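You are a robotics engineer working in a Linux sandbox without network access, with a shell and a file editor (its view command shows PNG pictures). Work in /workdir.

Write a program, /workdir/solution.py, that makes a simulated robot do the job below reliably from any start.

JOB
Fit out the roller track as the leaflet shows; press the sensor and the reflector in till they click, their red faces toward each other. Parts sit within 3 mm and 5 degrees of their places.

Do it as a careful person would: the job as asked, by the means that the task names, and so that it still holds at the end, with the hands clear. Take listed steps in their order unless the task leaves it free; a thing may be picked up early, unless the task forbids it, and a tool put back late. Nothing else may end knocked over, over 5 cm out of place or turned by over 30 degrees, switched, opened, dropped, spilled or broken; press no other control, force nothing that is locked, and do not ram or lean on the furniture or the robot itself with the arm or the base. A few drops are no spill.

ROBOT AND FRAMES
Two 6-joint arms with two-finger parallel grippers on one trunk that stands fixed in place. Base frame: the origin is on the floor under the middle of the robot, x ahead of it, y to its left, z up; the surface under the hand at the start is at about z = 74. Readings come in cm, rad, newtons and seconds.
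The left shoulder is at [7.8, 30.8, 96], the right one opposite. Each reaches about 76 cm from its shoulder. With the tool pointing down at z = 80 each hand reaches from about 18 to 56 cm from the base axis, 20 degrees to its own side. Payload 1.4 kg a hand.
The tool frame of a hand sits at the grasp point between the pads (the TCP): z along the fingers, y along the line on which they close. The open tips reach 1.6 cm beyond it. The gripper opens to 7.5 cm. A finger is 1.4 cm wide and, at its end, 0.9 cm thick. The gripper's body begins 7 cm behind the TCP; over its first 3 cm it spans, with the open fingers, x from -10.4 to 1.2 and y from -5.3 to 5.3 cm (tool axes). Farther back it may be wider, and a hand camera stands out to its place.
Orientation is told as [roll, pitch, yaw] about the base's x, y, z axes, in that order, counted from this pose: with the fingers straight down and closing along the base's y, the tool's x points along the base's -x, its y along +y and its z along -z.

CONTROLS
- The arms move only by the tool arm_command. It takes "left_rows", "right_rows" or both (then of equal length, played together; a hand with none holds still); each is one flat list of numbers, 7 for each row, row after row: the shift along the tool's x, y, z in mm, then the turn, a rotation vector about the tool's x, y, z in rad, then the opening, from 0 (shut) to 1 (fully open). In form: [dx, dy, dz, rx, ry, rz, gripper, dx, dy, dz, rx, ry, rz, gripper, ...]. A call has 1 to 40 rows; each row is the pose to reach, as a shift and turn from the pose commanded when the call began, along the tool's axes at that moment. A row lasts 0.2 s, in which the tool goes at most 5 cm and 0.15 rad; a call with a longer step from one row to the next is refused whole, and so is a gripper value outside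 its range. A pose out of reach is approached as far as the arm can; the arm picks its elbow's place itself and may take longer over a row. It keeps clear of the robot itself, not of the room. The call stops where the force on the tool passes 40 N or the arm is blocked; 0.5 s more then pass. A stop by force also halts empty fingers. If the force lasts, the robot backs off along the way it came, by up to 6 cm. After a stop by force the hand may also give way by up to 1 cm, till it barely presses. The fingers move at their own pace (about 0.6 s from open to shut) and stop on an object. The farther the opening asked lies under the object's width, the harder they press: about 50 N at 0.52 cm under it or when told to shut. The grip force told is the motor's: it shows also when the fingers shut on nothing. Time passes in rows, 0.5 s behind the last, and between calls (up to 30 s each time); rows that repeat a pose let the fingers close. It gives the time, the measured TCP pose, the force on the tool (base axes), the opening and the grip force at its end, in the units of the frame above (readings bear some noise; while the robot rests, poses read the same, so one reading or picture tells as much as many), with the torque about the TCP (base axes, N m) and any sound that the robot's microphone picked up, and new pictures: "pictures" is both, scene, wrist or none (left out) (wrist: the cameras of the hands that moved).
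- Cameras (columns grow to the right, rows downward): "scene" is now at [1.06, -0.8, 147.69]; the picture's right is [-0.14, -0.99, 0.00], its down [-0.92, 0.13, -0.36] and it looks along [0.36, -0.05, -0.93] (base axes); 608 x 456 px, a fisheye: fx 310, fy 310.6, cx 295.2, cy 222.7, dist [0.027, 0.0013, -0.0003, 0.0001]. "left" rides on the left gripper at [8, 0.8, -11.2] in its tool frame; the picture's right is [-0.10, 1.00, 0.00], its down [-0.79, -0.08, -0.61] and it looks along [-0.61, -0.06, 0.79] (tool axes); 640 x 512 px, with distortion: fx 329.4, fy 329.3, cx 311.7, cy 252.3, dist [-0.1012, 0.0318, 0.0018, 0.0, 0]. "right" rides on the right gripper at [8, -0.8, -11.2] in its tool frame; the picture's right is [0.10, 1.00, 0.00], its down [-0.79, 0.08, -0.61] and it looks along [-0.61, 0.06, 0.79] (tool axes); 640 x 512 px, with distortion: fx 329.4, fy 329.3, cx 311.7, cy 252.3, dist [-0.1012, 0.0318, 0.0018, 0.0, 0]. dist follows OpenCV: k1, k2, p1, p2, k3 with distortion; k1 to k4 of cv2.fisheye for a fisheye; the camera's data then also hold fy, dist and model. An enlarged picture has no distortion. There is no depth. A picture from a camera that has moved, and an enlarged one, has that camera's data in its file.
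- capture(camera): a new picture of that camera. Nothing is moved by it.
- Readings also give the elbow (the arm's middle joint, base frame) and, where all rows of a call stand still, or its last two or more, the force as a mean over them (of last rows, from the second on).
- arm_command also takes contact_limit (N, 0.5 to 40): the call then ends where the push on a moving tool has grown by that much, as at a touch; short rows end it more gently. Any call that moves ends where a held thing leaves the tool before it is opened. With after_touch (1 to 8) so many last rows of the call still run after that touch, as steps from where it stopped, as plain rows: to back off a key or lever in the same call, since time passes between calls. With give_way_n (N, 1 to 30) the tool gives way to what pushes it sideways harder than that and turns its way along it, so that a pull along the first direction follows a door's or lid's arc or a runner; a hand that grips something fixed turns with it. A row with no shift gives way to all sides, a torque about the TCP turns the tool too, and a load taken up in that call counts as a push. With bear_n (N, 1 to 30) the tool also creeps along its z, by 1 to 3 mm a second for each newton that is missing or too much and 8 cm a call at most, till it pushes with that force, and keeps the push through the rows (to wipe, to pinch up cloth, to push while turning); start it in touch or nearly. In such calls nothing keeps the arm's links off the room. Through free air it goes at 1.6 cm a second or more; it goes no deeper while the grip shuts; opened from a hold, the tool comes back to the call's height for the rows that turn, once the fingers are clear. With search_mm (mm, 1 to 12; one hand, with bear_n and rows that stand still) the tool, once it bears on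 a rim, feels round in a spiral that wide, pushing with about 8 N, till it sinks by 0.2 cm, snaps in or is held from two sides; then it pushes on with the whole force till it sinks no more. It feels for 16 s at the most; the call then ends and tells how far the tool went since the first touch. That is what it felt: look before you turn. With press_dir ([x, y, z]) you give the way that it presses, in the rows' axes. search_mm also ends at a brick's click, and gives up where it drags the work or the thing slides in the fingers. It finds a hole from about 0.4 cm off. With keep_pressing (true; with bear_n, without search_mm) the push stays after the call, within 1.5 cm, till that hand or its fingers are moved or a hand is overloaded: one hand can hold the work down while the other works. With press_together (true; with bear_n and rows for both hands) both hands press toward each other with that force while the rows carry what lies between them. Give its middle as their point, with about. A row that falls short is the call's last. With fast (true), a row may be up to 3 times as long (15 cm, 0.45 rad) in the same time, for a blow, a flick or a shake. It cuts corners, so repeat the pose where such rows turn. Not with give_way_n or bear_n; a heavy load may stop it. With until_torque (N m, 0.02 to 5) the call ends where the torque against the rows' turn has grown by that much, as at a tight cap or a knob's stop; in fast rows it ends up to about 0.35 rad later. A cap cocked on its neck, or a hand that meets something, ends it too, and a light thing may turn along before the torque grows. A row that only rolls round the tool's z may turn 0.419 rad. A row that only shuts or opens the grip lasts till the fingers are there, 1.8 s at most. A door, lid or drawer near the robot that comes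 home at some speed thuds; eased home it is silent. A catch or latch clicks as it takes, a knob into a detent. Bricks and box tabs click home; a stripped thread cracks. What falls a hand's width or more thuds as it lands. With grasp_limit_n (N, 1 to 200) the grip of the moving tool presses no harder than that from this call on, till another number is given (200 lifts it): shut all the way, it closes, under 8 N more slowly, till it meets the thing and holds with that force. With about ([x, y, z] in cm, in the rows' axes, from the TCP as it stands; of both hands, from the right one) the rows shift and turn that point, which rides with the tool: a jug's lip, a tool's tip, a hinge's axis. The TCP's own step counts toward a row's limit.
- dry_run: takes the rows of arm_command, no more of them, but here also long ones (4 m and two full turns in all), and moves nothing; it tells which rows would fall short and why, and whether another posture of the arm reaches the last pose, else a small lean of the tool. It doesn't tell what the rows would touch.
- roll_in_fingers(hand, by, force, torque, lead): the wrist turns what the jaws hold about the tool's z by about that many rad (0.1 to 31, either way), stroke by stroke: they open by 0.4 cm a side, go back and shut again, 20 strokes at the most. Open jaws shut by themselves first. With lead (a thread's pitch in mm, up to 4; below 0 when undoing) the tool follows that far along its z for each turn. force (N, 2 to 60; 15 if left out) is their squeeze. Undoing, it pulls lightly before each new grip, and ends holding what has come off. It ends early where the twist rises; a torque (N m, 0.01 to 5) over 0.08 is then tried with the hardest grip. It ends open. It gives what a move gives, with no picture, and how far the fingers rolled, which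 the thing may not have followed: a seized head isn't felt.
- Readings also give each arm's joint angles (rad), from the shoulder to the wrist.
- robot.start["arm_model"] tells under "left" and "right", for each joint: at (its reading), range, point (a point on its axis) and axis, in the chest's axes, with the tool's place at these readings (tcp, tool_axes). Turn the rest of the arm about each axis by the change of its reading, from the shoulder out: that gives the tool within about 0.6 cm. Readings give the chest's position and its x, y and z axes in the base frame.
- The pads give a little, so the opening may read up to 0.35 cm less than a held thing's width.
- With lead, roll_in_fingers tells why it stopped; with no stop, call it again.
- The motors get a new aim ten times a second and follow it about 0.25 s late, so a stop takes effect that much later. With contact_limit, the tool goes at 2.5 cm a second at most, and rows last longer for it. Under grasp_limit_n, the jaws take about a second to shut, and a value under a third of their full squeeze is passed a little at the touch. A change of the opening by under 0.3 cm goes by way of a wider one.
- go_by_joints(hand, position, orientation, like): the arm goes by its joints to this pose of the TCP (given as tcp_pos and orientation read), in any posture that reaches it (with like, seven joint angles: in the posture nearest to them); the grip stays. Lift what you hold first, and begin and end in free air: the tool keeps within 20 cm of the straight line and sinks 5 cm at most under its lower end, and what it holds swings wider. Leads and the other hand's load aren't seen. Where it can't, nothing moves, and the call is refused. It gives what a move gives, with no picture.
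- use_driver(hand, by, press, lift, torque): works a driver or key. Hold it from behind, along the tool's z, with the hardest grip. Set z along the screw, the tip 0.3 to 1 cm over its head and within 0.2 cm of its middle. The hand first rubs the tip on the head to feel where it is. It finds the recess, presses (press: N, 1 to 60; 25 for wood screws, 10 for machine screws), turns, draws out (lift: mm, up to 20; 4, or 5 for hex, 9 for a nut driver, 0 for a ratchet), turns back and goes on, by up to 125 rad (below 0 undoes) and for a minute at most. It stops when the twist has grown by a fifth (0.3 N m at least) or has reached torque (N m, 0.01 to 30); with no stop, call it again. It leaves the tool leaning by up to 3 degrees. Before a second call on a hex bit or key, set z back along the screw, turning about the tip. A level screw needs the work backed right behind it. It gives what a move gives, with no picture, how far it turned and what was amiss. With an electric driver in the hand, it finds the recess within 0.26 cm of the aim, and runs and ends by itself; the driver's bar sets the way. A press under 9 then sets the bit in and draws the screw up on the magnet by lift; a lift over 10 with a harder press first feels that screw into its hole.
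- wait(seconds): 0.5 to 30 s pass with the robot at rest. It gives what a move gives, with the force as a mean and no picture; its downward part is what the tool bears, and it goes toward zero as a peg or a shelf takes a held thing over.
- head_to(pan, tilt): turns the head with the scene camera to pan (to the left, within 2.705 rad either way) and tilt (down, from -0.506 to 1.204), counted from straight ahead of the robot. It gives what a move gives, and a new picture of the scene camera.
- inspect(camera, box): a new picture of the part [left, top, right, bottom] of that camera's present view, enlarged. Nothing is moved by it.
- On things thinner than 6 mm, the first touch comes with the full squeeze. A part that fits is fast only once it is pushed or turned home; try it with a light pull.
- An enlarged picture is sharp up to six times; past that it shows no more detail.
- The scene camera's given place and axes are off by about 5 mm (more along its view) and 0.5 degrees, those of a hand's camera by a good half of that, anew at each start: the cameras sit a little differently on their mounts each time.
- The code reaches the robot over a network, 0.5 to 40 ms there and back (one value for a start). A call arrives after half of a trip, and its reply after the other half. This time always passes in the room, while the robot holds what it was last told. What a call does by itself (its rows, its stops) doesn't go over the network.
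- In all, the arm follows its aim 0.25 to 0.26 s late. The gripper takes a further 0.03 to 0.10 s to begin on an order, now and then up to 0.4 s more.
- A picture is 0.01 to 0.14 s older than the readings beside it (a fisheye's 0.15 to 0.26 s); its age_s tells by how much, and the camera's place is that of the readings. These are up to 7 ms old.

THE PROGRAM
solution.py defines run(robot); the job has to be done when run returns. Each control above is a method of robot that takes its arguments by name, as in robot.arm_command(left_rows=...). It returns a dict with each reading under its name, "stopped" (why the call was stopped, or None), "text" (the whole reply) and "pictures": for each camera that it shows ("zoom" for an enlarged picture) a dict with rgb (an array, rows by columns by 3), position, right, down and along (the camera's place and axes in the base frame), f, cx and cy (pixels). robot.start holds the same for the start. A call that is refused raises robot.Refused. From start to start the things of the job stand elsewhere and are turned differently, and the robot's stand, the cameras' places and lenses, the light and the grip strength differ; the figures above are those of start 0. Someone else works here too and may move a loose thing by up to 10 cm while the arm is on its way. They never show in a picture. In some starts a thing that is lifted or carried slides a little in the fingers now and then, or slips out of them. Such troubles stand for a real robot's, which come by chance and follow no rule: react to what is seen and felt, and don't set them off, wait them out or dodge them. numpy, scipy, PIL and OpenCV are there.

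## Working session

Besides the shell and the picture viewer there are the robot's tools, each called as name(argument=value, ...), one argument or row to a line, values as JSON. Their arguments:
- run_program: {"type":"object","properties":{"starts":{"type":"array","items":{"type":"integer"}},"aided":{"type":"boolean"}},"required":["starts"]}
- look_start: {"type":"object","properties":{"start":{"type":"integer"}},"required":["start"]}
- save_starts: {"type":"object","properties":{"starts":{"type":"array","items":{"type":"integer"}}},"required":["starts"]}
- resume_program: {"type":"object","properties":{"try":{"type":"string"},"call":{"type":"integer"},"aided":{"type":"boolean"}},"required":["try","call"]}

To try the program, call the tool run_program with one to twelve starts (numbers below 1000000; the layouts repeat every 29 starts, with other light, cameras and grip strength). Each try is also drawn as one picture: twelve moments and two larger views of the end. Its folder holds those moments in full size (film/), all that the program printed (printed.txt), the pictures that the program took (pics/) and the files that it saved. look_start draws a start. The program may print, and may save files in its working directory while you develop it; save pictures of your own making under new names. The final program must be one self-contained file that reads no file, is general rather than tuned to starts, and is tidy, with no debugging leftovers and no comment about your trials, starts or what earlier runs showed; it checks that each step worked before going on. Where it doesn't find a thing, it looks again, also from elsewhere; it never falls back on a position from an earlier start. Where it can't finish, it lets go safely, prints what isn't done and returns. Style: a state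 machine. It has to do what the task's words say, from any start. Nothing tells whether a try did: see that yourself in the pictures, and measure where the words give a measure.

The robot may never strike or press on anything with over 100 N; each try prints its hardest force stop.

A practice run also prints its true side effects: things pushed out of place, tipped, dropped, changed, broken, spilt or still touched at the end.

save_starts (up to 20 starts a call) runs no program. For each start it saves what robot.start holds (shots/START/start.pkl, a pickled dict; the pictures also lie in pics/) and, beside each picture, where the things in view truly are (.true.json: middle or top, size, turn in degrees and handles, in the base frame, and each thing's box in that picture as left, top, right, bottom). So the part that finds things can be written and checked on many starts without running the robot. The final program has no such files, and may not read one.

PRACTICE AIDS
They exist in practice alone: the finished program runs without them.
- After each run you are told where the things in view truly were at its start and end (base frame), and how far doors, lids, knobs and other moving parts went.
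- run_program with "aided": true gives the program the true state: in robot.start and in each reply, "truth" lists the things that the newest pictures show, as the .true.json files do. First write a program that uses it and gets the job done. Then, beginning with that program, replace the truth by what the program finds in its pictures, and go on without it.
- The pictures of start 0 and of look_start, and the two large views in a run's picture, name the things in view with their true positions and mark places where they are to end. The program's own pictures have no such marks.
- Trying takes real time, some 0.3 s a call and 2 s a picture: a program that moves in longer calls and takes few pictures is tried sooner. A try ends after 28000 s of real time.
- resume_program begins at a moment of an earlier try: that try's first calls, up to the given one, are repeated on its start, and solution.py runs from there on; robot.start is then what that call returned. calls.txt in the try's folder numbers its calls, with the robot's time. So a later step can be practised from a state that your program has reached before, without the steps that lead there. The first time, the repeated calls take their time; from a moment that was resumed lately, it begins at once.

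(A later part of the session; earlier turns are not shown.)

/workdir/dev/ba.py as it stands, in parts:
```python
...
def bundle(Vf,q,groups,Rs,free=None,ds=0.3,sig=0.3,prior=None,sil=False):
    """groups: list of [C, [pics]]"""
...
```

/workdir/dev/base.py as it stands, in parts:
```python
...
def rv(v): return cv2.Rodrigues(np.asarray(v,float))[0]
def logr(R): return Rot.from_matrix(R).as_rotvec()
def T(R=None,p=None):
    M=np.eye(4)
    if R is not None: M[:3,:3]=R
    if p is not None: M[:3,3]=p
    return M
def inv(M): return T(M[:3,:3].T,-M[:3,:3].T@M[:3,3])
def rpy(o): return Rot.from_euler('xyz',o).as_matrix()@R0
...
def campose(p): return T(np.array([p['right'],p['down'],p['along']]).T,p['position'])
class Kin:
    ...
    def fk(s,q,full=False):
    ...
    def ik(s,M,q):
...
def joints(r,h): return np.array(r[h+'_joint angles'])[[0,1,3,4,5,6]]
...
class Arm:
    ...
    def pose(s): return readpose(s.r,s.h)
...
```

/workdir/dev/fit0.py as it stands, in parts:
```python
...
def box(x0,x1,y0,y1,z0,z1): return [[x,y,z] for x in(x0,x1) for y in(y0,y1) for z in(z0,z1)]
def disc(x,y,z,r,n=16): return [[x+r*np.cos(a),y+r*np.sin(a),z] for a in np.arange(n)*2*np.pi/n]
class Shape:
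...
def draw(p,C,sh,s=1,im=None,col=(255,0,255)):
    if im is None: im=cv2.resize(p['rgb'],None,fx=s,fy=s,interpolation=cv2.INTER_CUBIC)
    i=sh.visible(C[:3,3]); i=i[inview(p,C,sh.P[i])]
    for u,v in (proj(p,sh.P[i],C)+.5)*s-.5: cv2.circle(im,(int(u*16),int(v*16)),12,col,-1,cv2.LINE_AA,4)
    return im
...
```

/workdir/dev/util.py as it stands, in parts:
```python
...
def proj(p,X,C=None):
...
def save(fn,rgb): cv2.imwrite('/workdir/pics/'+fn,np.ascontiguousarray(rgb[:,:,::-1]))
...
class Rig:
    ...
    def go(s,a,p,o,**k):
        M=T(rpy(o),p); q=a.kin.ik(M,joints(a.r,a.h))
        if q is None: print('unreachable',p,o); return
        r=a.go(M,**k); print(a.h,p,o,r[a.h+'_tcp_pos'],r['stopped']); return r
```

View /workdir/pics/a.png

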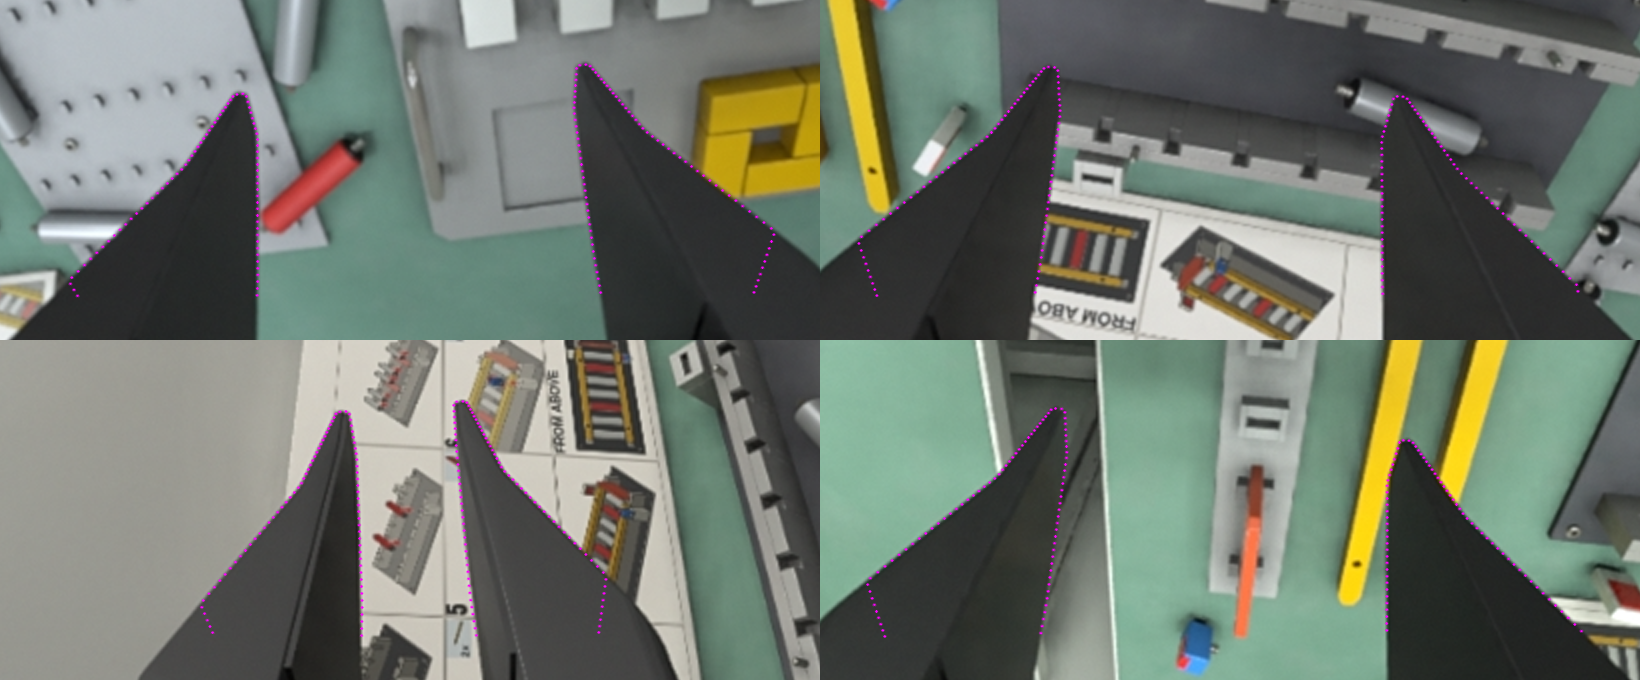

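```bash
cd /workdir
python3 - <<'EOF'
import pickle
log=pickle.load(open('/workdir/runs/005_start1/log.pkl','rb'))
r=log[4][2]; print([l for l in r['text'].split('\n') if not l.startswith(('right','left_','chest','head'))], list(r.keys()))
EOF
cat > solution.py <<'EOF'
import sys; sys.path.insert(0,'/workdir/dev')
from util import *
def run(robot):
    g=Rig(robot); L,R=g.L,g.R; rng=np.random.default_rng(0); D=[]
    try:
        for a,p in [(L,[42,12,86]),(R,[42,-12,86])]:
            home=a.cmd.copy()
            g.go(a,[p[0],p[1],95],[0,-.1,0]); g.go(a,p,[0,-.1,0]); q0=a.kin.ik(a.cmd,joints(a.r,a.h)); q=q0.copy()
            sg=np.ones(6)
            for i in range(130):
                if i<50:
                    if i%10==5: sg=-sg
                    q=q+sg*np.radians(0.15)*np.array([1,1,-1,1,1,1])
                else:
                    q=q+np.radians(rng.normal(0,0.35,6))-0.15*(q-q0)
                hold=0 if i<90 else 2
                a.go(a.kin.fk(q),hold=hold); D.append((a.h,i,q.copy(),joints(a.r,a.h),a.pose(),a.r[a.h+'_contact_force']))
                if i%10==9:
                    a.r=g.rb.wait(seconds=2); D.append((a.h,-1,q.copy(),joints(a.r,a.h),a.pose(),a.r[a.h+'_contact_force']))
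            g.go(a,[p[0],p[1],95],[0,-.1,0]); a.go(home)
    finally: pickle.dump(D,open('D.pkl','wb'))
EOF
```

```text
['t: 7.5', 'left hand out of reach, approached as far as the arm can: row 2 (row 2: joint 4 at its end (1 is at the shoulder); short by 1.0 cm and 0.0 rad)', "left joints allow a turn about the tool's z of: [0.0, -1.396]"] ['stopped', 'text', 't', 'left_tcp_pos', 'left_orientation', 'left_contact_force', 'left_wrist_torque', 'left_width', 'left_grip_force', 'left_joint angles', 'left_elbow', 'left hand out of reach, approached as far as the arm can', 'right_tcp_pos', 'right_orientation', 'right_contact_force', 'right_wrist_torque', 'right_width', 'right_grip_force', 'right_joint angles', 'right_elbow', "left joints allow a turn about the tool's z of", 'chest position', 'chest axes', 'head pan, tilt', 'truth', 'pictures']
```

run_program(
  starts=[3],
  aided=true,
)

```text
start 3: the program ran to its end; ended at 302 s after 294 calls; force stops 0; side effects: none; picture: runs/009_start3/film.png
truly, at the start (base frame, cm): steel roller middle [34.9, 2.8, 75.9], turned 15.0 degrees; steel roller middle [31.1, 43.1, 75.6], turned -176.0 degrees; brake roller middle [28.9, 19.3, 75.1], turned -72.0 degrees; steel roller middle [30.5, 34.4, 75.7], turned -90.0 degrees; steel roller middle [42.1, 41.6, 75.7], turned -172.0 degrees; brake roller middle [48.5, 15.9, 75.1], turned 174.0 degrees; side guide middle [41.6, -26.5, 74.9], turned 0.0 degrees; side guide middle [45.9, -32.1, 74.9], turned -172.0 degrees; end stop middle [44.7, -39.8, 77.6], turned -90.0 degrees; light sensor middle [52.5, -45.5, 76.1], turned -74.0 degrees; reflector middle [28.3, -45.2, 76.4], turned -80.0 degrees; blanking block middle [18.5, -65.0, 75.7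], turned -90.0 degrees; solenoid valve middle [28.5, -69.0, 76.3], turned -90.0 degrees; solenoid valve middle [8.5, -65.0, 76.3], turned -90.0 degrees; solenoid valve middle [18.5, -73.0, 76.3], turned -90.0 degrees; leaflet middle [59.2, -1.8, 87.3], turned -91.0 degrees
truly, at the end (base frame, cm): steel roller middle [34.9, 2.8, 75.9], turned 15.0 degrees; steel roller middle [31.1, 43.1, 75.6], turned -176.0 degrees; brake roller middle [28.9, 19.3, 75.1], turned -72.0 degrees; steel roller middle [30.5, 34.4, 75.7], turned -90.0 degrees; steel roller middle [42.1, 41.6, 75.7], turned -172.0 degrees; brake roller middle [48.5, 15.9, 75.1], turned 174.0 degrees; side guide middle [41.6, -26.5, 74.9], turned 0.0 degrees; side guide middle [45.9, -32.1, 74.9], turned -172.0 degrees; end stop middle [44.7, -39.8, 77.6], turned -90.0 degrees; light sensor middle [52.5, -45.5, 76.1], turned -74.0 degrees; reflector middle [28.3, -45.2, 76.4], turned -80.0 degrees; blanking block middle [18.5, -65.0, 75.7], turned -90.0 degrees; solenoid valve middle [28.5, -69.0, 76.3], turned -90.0 degrees; solenoid valve middle [8.5, -65.0, 76.3], turned -90.0 degrees; solenoid valve middle [18.5, -73.0, 76.3], turned -90.0 degrees; leaflet middle [59.2, -1.8, 87.3], turned -91.0 degrees
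left [42, 12, 95] [0, -0.1, 0] [41.77, 11.9, 95.17] None
left [42, 12, 86] [0, -0.1, 0] [41.92, 11.79, 86.36] None
left [42, 12, 95] [0, -0.1, 0] [42.08, 11.99, 94.49] None
right [42, -12, 95] [0, -0.1, 0] [42.0, -12.15, 95.17] None
right [42, -12, 86] [0, -0.1, 0] [42.08, -11.94, 86.32] None
right [42, -12, 95] [0, -0.1, 0] [41.92, -12.05, 94.52] None
```

```bash
cd /workdir; python3 -c "import matplotlib; print(matplotlib.__version__)"; cat > /tmp/a.py <<'EOF'
import sys; sys.path.insert(0,'/workdir/dev')
from util import *
D=pickle.load(open('runs/009_start3/D.pkl','rb'))
D=[d for d in D if d[0]=='left']; qc=np.degrees([d[2] for d in D]); qr=np.degrees([d[3] for d in D])
im=np.full((6*170,1500,3),255,np.uint8)
for j in range(6):
    m=qc[:,j].mean(); X=np.arange(len(D))*10+30
    for y in(-1,0,1): cv2.line(im,(0,int(j*170+85-y*55)),(1500,int(j*170+85-y*55)),(220,220,220))
    for v,c in[(qc,(0,0,255)),(qr,(255,0,0))]:
        P=np.c_[X,j*170+85-(v[:,j]-m)*55].astype(np.int32); cv2.polylines(im,[P],False,c,1,cv2.LINE_AA)
        for p,d in zip(P,D): cv2.circle(im,tuple(p),2 if d[1]>=0 else 4,c,-1 if d[1]>=0 else 1)
save('a.png',im)
EOF
python3 /tmp/a.py
```

```text
Traceback (most recent call last):
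  File "<string>", line 1, in <module>
    import matplotlib; print(matplotlib.__version__)
    ^^^^^^^^^^^^^^^^^
ModuleNotFoundError: No module named 'matplotlib'
```

View /workdir/pics/a.png

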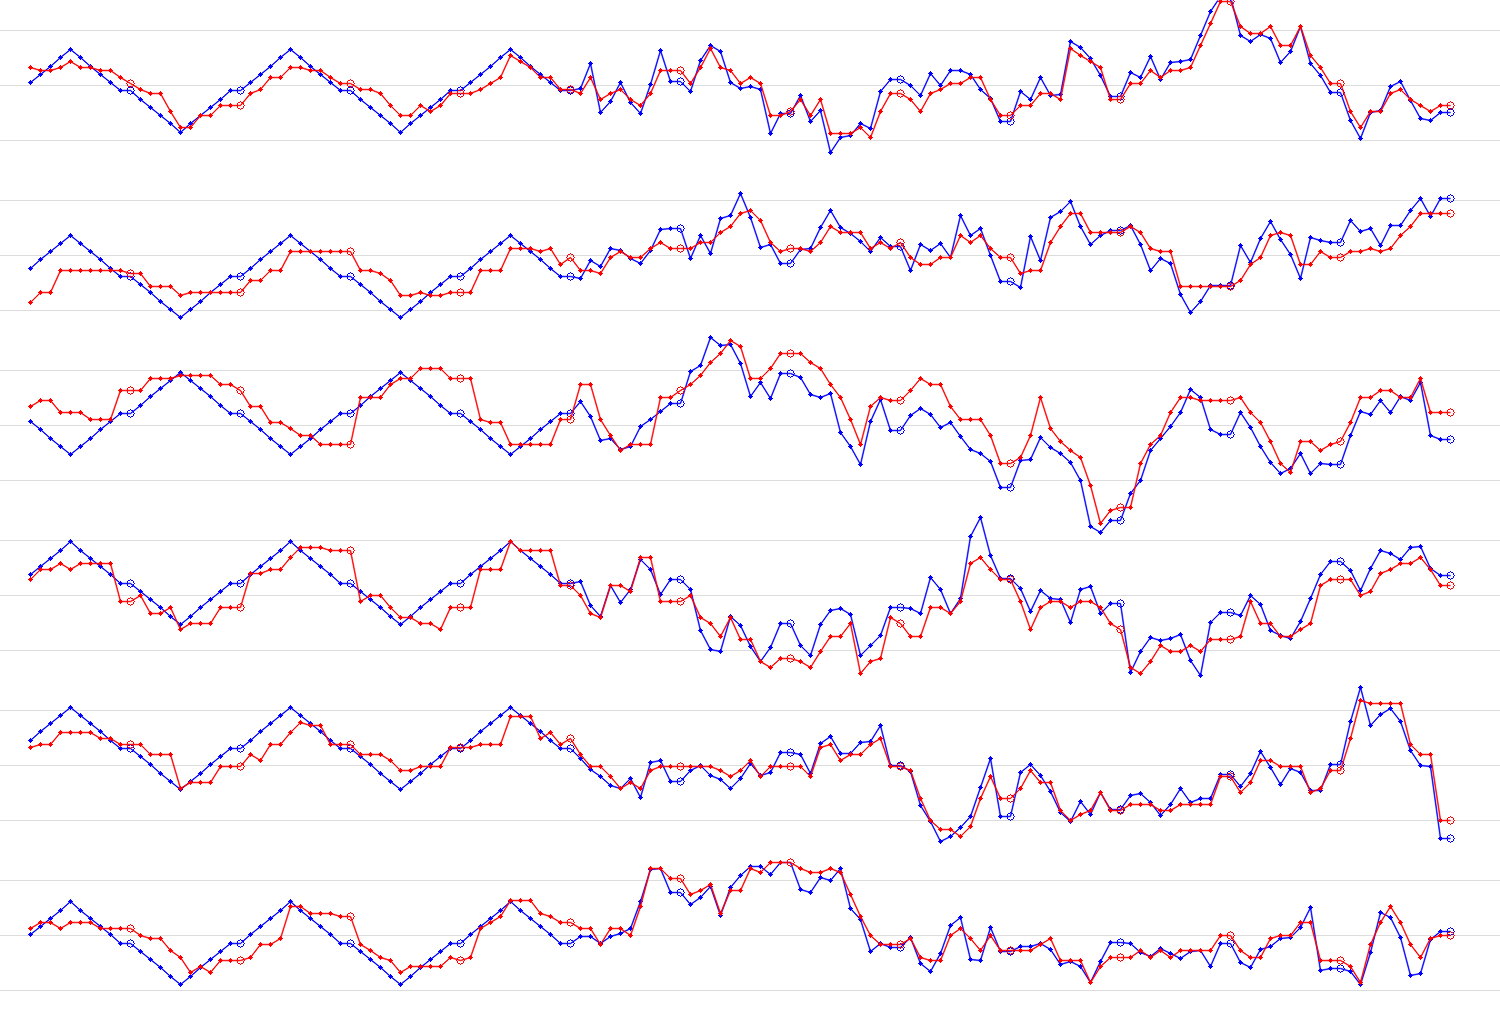

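```bash
cd /workdir; cat > /tmp/a.py <<'EOF'
import sys; sys.path.insert(0,'/workdir/dev')
from util import *
D=pickle.load(open('runs/009_start3/D.pkl','rb')); st=pickle.load(open('shots/3/start.pkl','rb'))
for h in['left','right']:
    k=Kin(st,h); E=np.array([np.r_[d[4][:3,3]-k.fk(d[2])[:3,3],np.degrees(logr(d[4][:3,:3]@k.fk(d[2])[:3,:3].T))] for d in D if d[0]==h and d[1]>=0])
    for a,b in[(0,50),(50,90),(90,130)]: print(h,E[a:b].mean(0),E[a:b].std(0),np.diff(E[a:b],axis=0).std(0))
    F=np.array([d[5] for d in D if d[0]==h]); print('F',F.std(0),np.abs(F).max(0))
    print('fk-read',np.std([k.fk(d[3])[:3,3]-d[4][:3,3] for d in D if d[0]==h],0),np.mean([k.fk(d[3])[:3,3]-d[4][:3,3] for d in D if d[0]==h],0))
EOF
python3 /tmp/a.py
cat > solution.py <<'EOF'
import sys; sys.path.insert(0,'/workdir/dev')
from util import *
def run(robot):
    g=Rig(robot); a=g.L; rng=np.random.default_rng(0); D=[]
    def rows(Ms,**k):
        out=[]
        for M in Ms:
            E=inv(a.cmd)@M; out+=list(E[:3,3]*10)+list(logr(E[:3,:3]))+[1]
        a.r=g.rb.arm_command(left_rows=[float(x) for x in out],**k); a.cmd=Ms[-1]
    def err(M): P=a.pose(); return np.r_[P[:3,3]-M[:3,3],np.degrees(logr(P[:3,:3]@M[:3,:3].T))]
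    try:
        g.go(a,[42,12,95],[0,-.1,0]); B=T(rpy([0,-.1,0]),[42,12,86]); a.go(B)
        for mode in ['dither1','dither2','dither3','iter','down','downslow']:
            E=[]
            for i in range(14):
                M=T(rv(rng.normal(0,.01,3))@B[:3,:3],B[:3,3]+rng.normal(0,.3,3)); q=a.kin.ik(M,joints(a.r,'left'))
                if mode.startswith('dither'):
                    amp={'dither1':[1,-.8,.6,-.45,.3,-.15,0],'dither2':[.7,.7,-.55,-.55,.4,.4,-.25,-.25,.1,.1,0],'dither3':[.6,-.6,.6,-.6,.6,-.6,.5,-.5,.4,-.4,.3,-.3,.2,-.2,0]}[mode]
                    rows([a.kin.fk(q+np.radians(x)*np.array([.7,1,1,1,1,1])) for x in amp]); E.append(err(M))
                elif mode=='iter':
                    rows([M]); e=[err(M)]
                    for k in range(4):
                        c=a.cmd.copy(); c[:3,3]-=0.8*e[-1][:3]; c[:3,:3]=rv(-0.6*np.radians(e[-1][3:]))@c[:3,:3]; rows([c]); e.append(err(M))
                    E.append(np.ravel(e))
                else:
                    up=lambda h:T(M[:3,:3],M[:3,3]+[0,0,h])
                    rows([up(3)]); rows([up(h) for h in np.linspace(3,1,5)[1:]]); e=[err(up(1))]
                    for h0,h1 in[(1,.5),(.5,0),(0,-.5)]:
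                        rows([up(h) for h in np.linspace(h0,h1,2 if mode=='down' else 6)[1:]]); e.append(err(up(h1)))
                    E.append(np.ravel(e))
            E=np.array(E); print(mode,'mean\n',E.mean(0).reshape(-1,6),'sd\n',E.std(0).reshape(-1,6)); D.append(E)
    finally: pickle.dump(D,open('D.pkl','wb'))
EOF
```

```text
left [-0.049 -0.02  -0.058 -0.039  0.081  0.021] [0.067 0.088 0.157 0.312 0.154 0.178] [0.05  0.057 0.072 0.191 0.133 0.125]
left [-0.033  0.001 -0.087  0.023  0.037  0.053] [0.117 0.13  0.168 0.196 0.26  0.233] [0.11  0.141 0.151 0.219 0.291 0.271]
left [-0.031  0.004 -0.061  0.013 -0.     0.045] [0.105 0.111 0.192 0.211 0.344 0.206] [0.106 0.11  0.23  0.21  0.35  0.244]
F [3.357 1.811 0.708] [9.  5.1 1.8]
fk-read [0.027 0.026 0.022] [-0.015  0.03   0.009]
right [-0.008 -0.043  0.007  0.014 -0.077  0.061] [0.07  0.07  0.165 0.375 0.226 0.158] [0.042 0.057 0.058 0.201 0.119 0.11 ]
right [-0.063 -0.017 -0.072 -0.091  0.114  0.069] [0.104 0.082 0.137 0.222 0.259 0.195] [0.146 0.102 0.172 0.268 0.333 0.224]
right [-0.003 -0.039 -0.033 -0.152  0.042  0.001] [0.11  0.097 0.191 0.233 0.306 0.166] [0.136 0.101 0.178 0.274 0.334 0.2  ]
F [2.799 1.424 0.745] [9.6 5.3 2.4]
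fk-read [0.026 0.028 0.029] [-0.01   0.033  0.005]
```

run_program(
  starts=[3],
  aided=true,
)

```text
start 3: the program ran to its end; ended at 321 s after 254 calls; force stops 0; side effects: none; picture: runs/010_start3/film.png
truly, at the start (base frame, cm): steel roller middle [34.9, 2.8, 75.9], turned 15.0 degrees; steel roller middle [31.1, 43.1, 75.6], turned -176.0 degrees; brake roller middle [28.9, 19.3, 75.1], turned -72.0 degrees; steel roller middle [30.5, 34.4, 75.7], turned -90.0 degrees; steel roller middle [42.1, 41.6, 75.7], turned -172.0 degrees; brake roller middle [48.5, 15.9, 75.1], turned 174.0 degrees; side guide middle [41.6, -26.5, 74.9], turned 0.0 degrees; side guide middle [45.9, -32.1, 74.9], turned -172.0 degrees; end stop middle [44.7, -39.8, 77.6], turned -90.0 degrees; light sensor middle [52.5, -45.5, 76.1], turned -74.0 degrees; reflector middle [28.3, -45.2, 76.4], turned -80.0 degrees; blanking block middle [18.5, -65.0, 75.7], turned -90.0 degrees; solenoid valve middle [28.5, -69.0, 76.3], turned -90.0 degrees; solenoid valve middle [8.5, -65.0, 76.3], turned -90.0 degrees; solenoid valve middle [18.5, -73.0, 76.3], turned -90.0 degrees; leaflet middle [59.2, -1.8, 87.3], turned -91.0 degrees
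truly, at the end (base frame, cm): steel roller middle [34.9, 2.8, 75.9], turned 15.0 degrees; steel roller middle [31.1, 43.1, 75.6], turned -176.0 degrees; brake roller middle [28.9, 19.3, 75.1], turned -72.0 degrees; steel roller middle [30.5, 34.4, 75.7], turned -90.0 degrees; steel roller middle [42.1, 41.6, 75.7], turned -172.0 degrees; brake roller middle [48.5, 15.9, 75.1], turned 174.0 degrees; steel roller middle [58.7, 37.2, 75.1], turned 172.0 degrees; side guide middle [41.6, -26.5, 74.9], turned 0.0 degrees; side guide middle [45.9, -32.1, 74.9], turned -172.0 degrees; end stop middle [44.7, -39.8, 77.6], turned -90.0 degrees; light sensor middle [52.5, -45.5, 76.1], turned -74.0 degrees; reflector middle [28.3, -45.2, 76.4], turned -80.0 degrees; leaflet middle [59.2, -1.8, 87.3], turned -91.0 degrees; blanking block middle [18.5, -65.0, 75.7], turned -90.0 degrees; solenoid valve middle [28.5, -69.0, 76.3], turned -90.0 degrees; solenoid valve middle [8.5, -65.0, 76.3], turned -90.0 degrees
left [42, 12, 95] [0, -0.1, 0] [41.79, 11.9, 95.23] None
dither1 mean
 [[-0.05  -0.024 -0.01  -0.001  0.036 -0.014]] sd
 [[0.051 0.062 0.057 0.058 0.133 0.12 ]]
dither2 mean
 [[-0.044  0.021 -0.082  0.032  0.093 -0.038]] sd
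 [[0.079 0.057 0.11  0.115 0.152 0.091]]
dither3 mean
 [[ 0.051  0.013 -0.034 -0.048 -0.041  0.048]] sd
 [[0.086 0.032 0.064 0.093 0.179 0.092]]
iter mean
 [[-0.005  0.007 -0.061 -0.014  0.089  0.016]
 [-0.041  0.027 -0.091 -0.012  0.106 -0.009]
 [-0.009  0.003 -0.034 -0.005  0.004 -0.032]
 [-0.001  0.01  -0.012  0.02  -0.037  0.003]
 [ 0.001 -0.01   0.025 -0.029 -0.004  0.005]] sd
 [[0.063 0.139 0.154 0.193 0.302 0.164]
 [0.061 0.056 0.076 0.149 0.221 0.095]
 [0.05  0.047 0.08  0.145 0.14  0.071]
 [0.071 0.043 0.061 0.103 0.184 0.104]
 [0.063 0.052 0.057 0.189 0.203 0.124]]
down mean
 [[ 0.059 -0.076  0.229 -0.162 -0.211 -0.079]
 [ 0.041 -0.077  0.193 -0.13  -0.17  -0.071]
 [ 0.071 -0.077  0.215 -0.154 -0.236 -0.037]
 [ 0.074 -0.072  0.211 -0.162 -0.224 -0.038]] sd
 [[0.059 0.098 0.097 0.183 0.155 0.199]
 [0.059 0.087 0.077 0.162 0.137 0.191]
 [0.049 0.082 0.047 0.166 0.114 0.181]
 [0.051 0.088 0.046 0.168 0.163 0.171]]
downslow mean
 [[ 0.145  0.002  0.19  -0.229 -0.297  0.001]
 [ 0.136  0.016  0.165 -0.213 -0.281  0.006]
 [ 0.138  0.03   0.18  -0.217 -0.273  0.014]
 [ 0.132  0.015  0.165 -0.225 -0.289  0.001]] sd
 [[0.061 0.085 0.079 0.173 0.123 0.14 ]
 [0.06  0.055 0.054 0.179 0.126 0.113]
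 [0.058 0.063 0.043 0.159 0.12  0.126]
 [0.032 0.059 0.035 0.168 0.137 0.113]]
```

```bash
cd /workdir
cp /tmp/ba2.pkl dev/ba2.pkl
cat > /tmp/a.py <<'EOF'
import sys; sys.path.insert(0,'/workdir/dev')
from ba import *
q,groups=pickle.load(open('dev/ba2.pkl','rb'))
for gi,g in enumerate(groups): print(gi,g[0][:3,3],len(g[1]))
H=groups[-1]; print('head err',H[0][:3,3]-(inv(T(None,[45,8.95,74]))@campose(H[1][0]))[:3,3])
def place(Vs,g): R=rv([0,0,g.oa]); return [np.array(V)@R.T+[g.ox,g.oy,g.oz] for V in Vs]
def xdisc(x,r,z=0,n=24): return [[x,r*np.cos(a),z+r*np.sin(a)] for a in np.arange(n)*2*np.pi/n]
def sensor(q):
    g=type('o',(),q); return place([box(-g.a,g.a,-g.b,g.b,g.z0,g.z1),box(g.r0,g.a+.04,-g.rw,g.rw,g.z1-1,g.z1+.03),xdisc(-g.a,g.cr,g.cz)+xdisc(-g.cl,g.cr,g.cz)],g)
def refl(q):
    g=type('o',(),q); return place([box(-g.a,g.a,-g.b,g.b,g.z0,g.z1),box(g.a,g.a+g.rt,-g.rw,g.rw,g.r0,g.r1)],g)
def roller(q):
    g=type('o',(),q); return place([xdisc(-g.l,g.r)+xdisc(g.l,g.r),xdisc(-g.l2,g.r2)+xdisc(g.l2,g.r2),xdisc(-g.al,g.ar)+xdisc(g.al,g.ar)],g)
def guide(q):
    g=type('o',(),q); return place([box(-g.l1,g.l1,-g.w,g.w,0,g.h)+box(-g.l,g.l,-g.w1,g.w1,0,g.h)]+[disc(s*g.hx,0,g.h,g.hr)+disc(s*g.hx,0,g.h+.03,g.hr) for s in(1,-1)],g)
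def run(f,q,sel,Rs,fix=()):
    G=[[groups[gi][0].copy(),[groups[gi][1][k] for k in ks],groups[gi][0].copy()] for gi,ks in sel]
    q=bundle(f,q,G,Rs[:3],['ox','oy','oa'],ds=0.15,prior=np.array([.002]*3+[.0001]*3),sig=1)
    q=bundle(f,q,G,Rs[3:],[k for k in q if k not in fix],ds=0.15,prior=np.array([.004]*3+[.0002]*3))
    sh=Shape(f(q),0.12); out=[]
    for C,ps,_ in G:
        for p in ps:
            u,v=proj(p,np.array([q['ox'],q['oy'],q['oz']+(0 if f is roller else 2.5)]),C).astype(int); im=np.pad(draw(p,C,sh),((150,150),(150,150),(0,0))); out.append(im[v:v+300,u:u+300])
    return out
o=[]
o+=run(sensor,dict(ox=6.6,oy=-20.9,oz=0,oa=np.radians(-4),a=1.05,b=1.,z0=1.,z1=4.25,r0=.5,rw=.7,cr=.4,cz=2,cl=1.8),[(11,[4]),(12,[4]),(13,[1]),(14,[3])],[.5,.3,.2,.2,.15,.1,.1,.06,.05],['oz'])
o+=run(refl,dict(ox=-.3,oy=-15.05,oz=.8,oa=np.radians(-60),a=.5,b=1.5,z0=1.,z1=4.9,rt=.08,rw=1.2,r0=1.8,r1=4.6),[(11,[3]),(12,[3]),(14,[3,5])],[.5,.3,.2,.2,.15,.1,.1,.06,.05],['oz'])
o+=run(roller,dict(ox=1.3,oy=-1.65,oz=1.9,oa=np.radians(-70),l=4.0,r=1.1,l2=4.2,r2=1.,al=5.1,ar=.3),[(1,[0]),(2,[0]),(4,[0]),(11,[0])],[.5,.3,.2,.2,.15,.1,.1,.06,.05])
save('a.png',np.vstack([np.hstack(o[i:i+4]) for i in(0,4,8)]))
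EOF
python3 /tmp/a.py | grep -v '^0\.[0-9]* [0-9.]*$'
```

```text
0 [-12.312  12.073  31.97 ] 1
1 [-7.392 10.136 27.329] 1
2 [-7.354  0.02  27.099] 1
3 [-9.003 -4.47  27.416] 1
4 [-6.677  7.958 28.365] 1
5 [ 2.191 13.477 26.563] 1
6 [-6.118  3.101 25.731] 1
7 [-6.01   9.39  23.072] 1
8 [-8.398 12.97  19.184] 3
9 [-16.611  13.182  16.283] 3
10 [-2.308 31.321 19.271] 2
11 [ -9.544 -12.441  22.561] 5
12 [ -2.335 -21.676  24.931] 5
13 [ -7.696 -22.035  18.219] 3
14 [-40.887  -8.228  75.547] 7
head err [ 0.433 -0.098 -1.003]
ox=6.308(0.008) oy=-20.804(0.006) oa=-0.061(0.005)
ox=6.198(0.011) oy=-20.793(0.004) oa=-0.067(0.002) a=0.992(0.004) b=0.945(0.003) z0=1.059(0.020) z1=4.381(0.015) r0=0.375(0.006) rw=0.667(0.008) cr=0.404(0.003) cz=2.133(0.018) cl=1.774(0.010)
ox=-0.194(0.012) oy=-15.074(0.010) oa=-1.154(0.009)
ox=-0.174(0.014) oy=-15.116(0.008) oa=-1.206(0.007) a=0.501(0.007) b=1.550(0.015) z0=1.063(0.110) z1=5.130(0.040) rt=0.084(0.018) rw=1.192(0.022) r0=1.800(0.300) r1=4.628(0.066)
ox=1.443(0.008) oy=-1.356(0.013) oa=-1.219(0.003)
ox=1.399(0.018) oy=-1.226(0.017) oz=1.946(0.030) oa=-1.219(0.003) l=4.028(0.019) r=1.110(0.017) l2=4.158(0.021) r2=1.004(0.027) al=5.001(0.043) ar=0.467(0.026)
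```

View /workdir/pics/a.png

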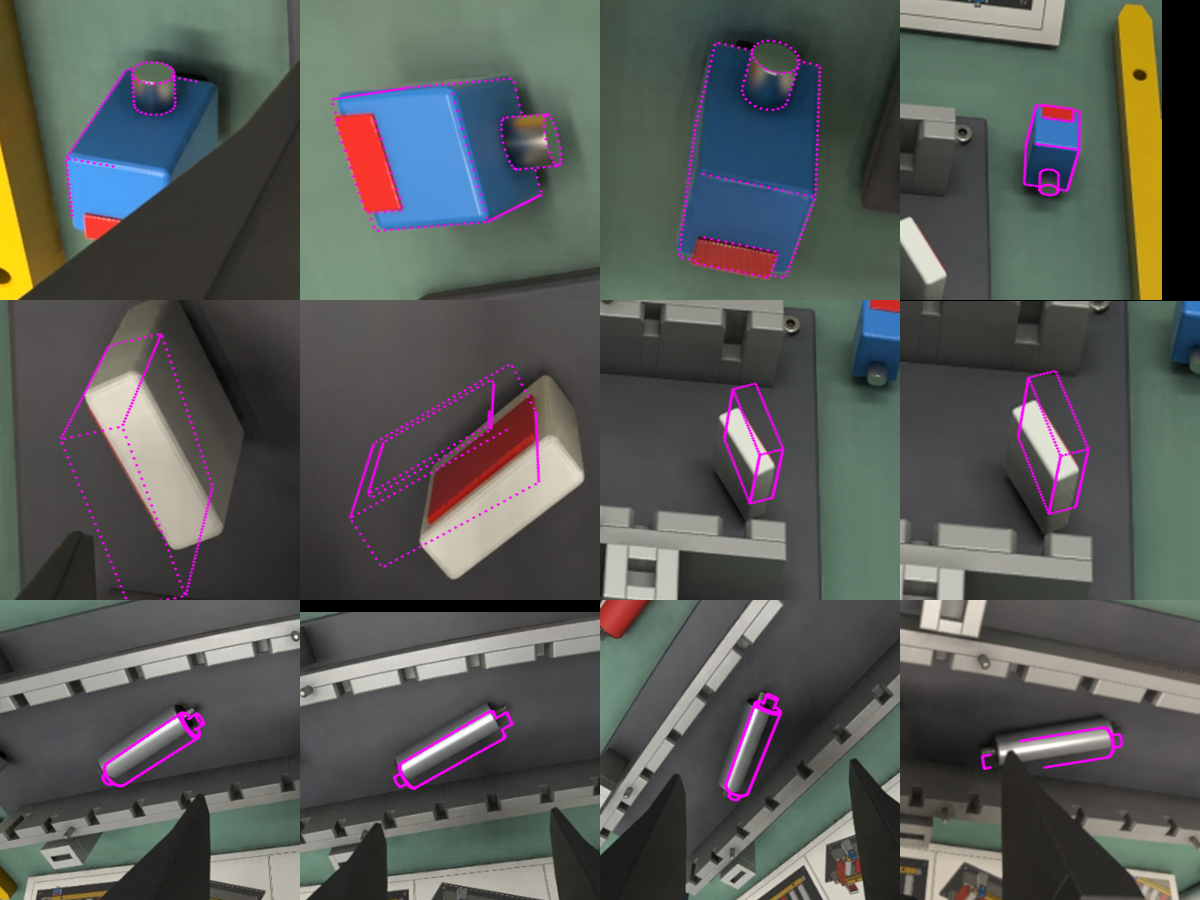

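```bash
cd /workdir; python3 - <<'EOF'
s=open('/tmp/a.py').read()
s=s.replace("for gi,g in enumerate(groups): print(gi,g[0][:3,3],len(g[1]))","")
s=s.replace("ox=6.6,oy=-20.9,oz=0,oa=np.radians(-4),a=1.05,b=1.,z0=1.,z1=4.25,r0=.5","ox=6.05,oy=-20.8,oz=0,oa=np.radians(-4),a=1.1,b=1.,z0=1.05,z1=4.25,r0=.5")
s=s.replace("ox=-.3,oy=-15.05","ox=-1.25,oy=-14.8").replace("ox=1.3,oy=-1.65","ox=.35,oy=-1.4")
s=s.replace("save('a.png',np.vstack([np.hstack(o[i:i+4]) for i in(0,4,8)]))","""o+=run(roller,dict(ox=2.15,oy=25.5,oz=1.7,oa=np.radians(62),l=4.0,r=1.1,l2=4.2,r2=1.,al=5.1,ar=.3),[(10,[1,0]),(1,[0]),(0,[0])],[.3,.3,.2,.2,.15,.1,.1,.06,.05])
save('a.png',np.vstack([np.hstack(o[i:i+4]) for i in(0,4,8,12)]))
run(guide,dict(ox=.85,oy=-25.2,oz=0,oa=0,l1=13,l=14,w=.8,w1=.4,h=1.8,hx=10,hr=.3),[(11,[0,4]),(13,[0,1,2]),(14,[3,4])],[.3,.3,.2,.2,.15,.1,.1,.06,.05],['oz'])""")
open('/tmp/a.py','w').write(s)
EOF
python3 /tmp/a.py | grep -v '^0\.[0-9]* [0-9.]*$'
```

```text
head err [ 0.433 -0.098 -1.003]
ox=6.293(0.008) oy=-20.801(0.006) oa=-0.063(0.005)
ox=6.198(0.011) oy=-20.793(0.004) oa=-0.067(0.002) a=0.992(0.004) b=0.945(0.003) z0=1.060(0.020) z1=4.380(0.015) r0=0.375(0.006) rw=0.668(0.008) cr=0.405(0.003) cz=2.133(0.018) cl=1.774(0.010)
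ox=-1.081(0.006) oy=-14.699(0.005) oa=-1.040(0.004)
ox=-1.056(0.006) oy=-14.695(0.005) oa=-1.041(0.002) a=0.496(0.002) b=1.458(0.004) z0=1.013(0.020) z1=4.807(0.014) rt=0.033(0.004) rw=1.210(0.006) r0=1.801(0.033) r1=4.749(0.015)
ox=0.632(0.006) oy=-1.429(0.008) oa=-1.221(0.002)
ox=0.688(0.008) oy=-1.437(0.007) oz=1.839(0.019) oa=-1.224(0.002) l=4.001(0.009) r=1.052(0.005) l2=4.003(0.010) r2=1.046(0.015) al=5.085(0.020) ar=0.264(0.013)
ox=2.413(0.005) oy=25.487(0.006) oa=1.084(0.001)
ox=2.414(0.007) oy=25.497(0.006) oz=1.720(0.017) oa=1.084(0.001) l=3.991(0.006) r=1.104(0.003) l2=4.144(0.006) r2=0.961(0.014) al=4.946(0.031) ar=0.303(0.008)
ox=1.109(0.015) oy=-25.146(0.003) oa=-0.004(0.000)
ox=1.191(0.151) oy=-25.160(0.005) oa=-0.004(0.000) l1=13.152(0.153) l=13.981(0.152) w=0.798(0.001) w1=0.384(0.027) h=1.736(0.006) hx=9.950(0.151) hr=0.282(0.007)
```

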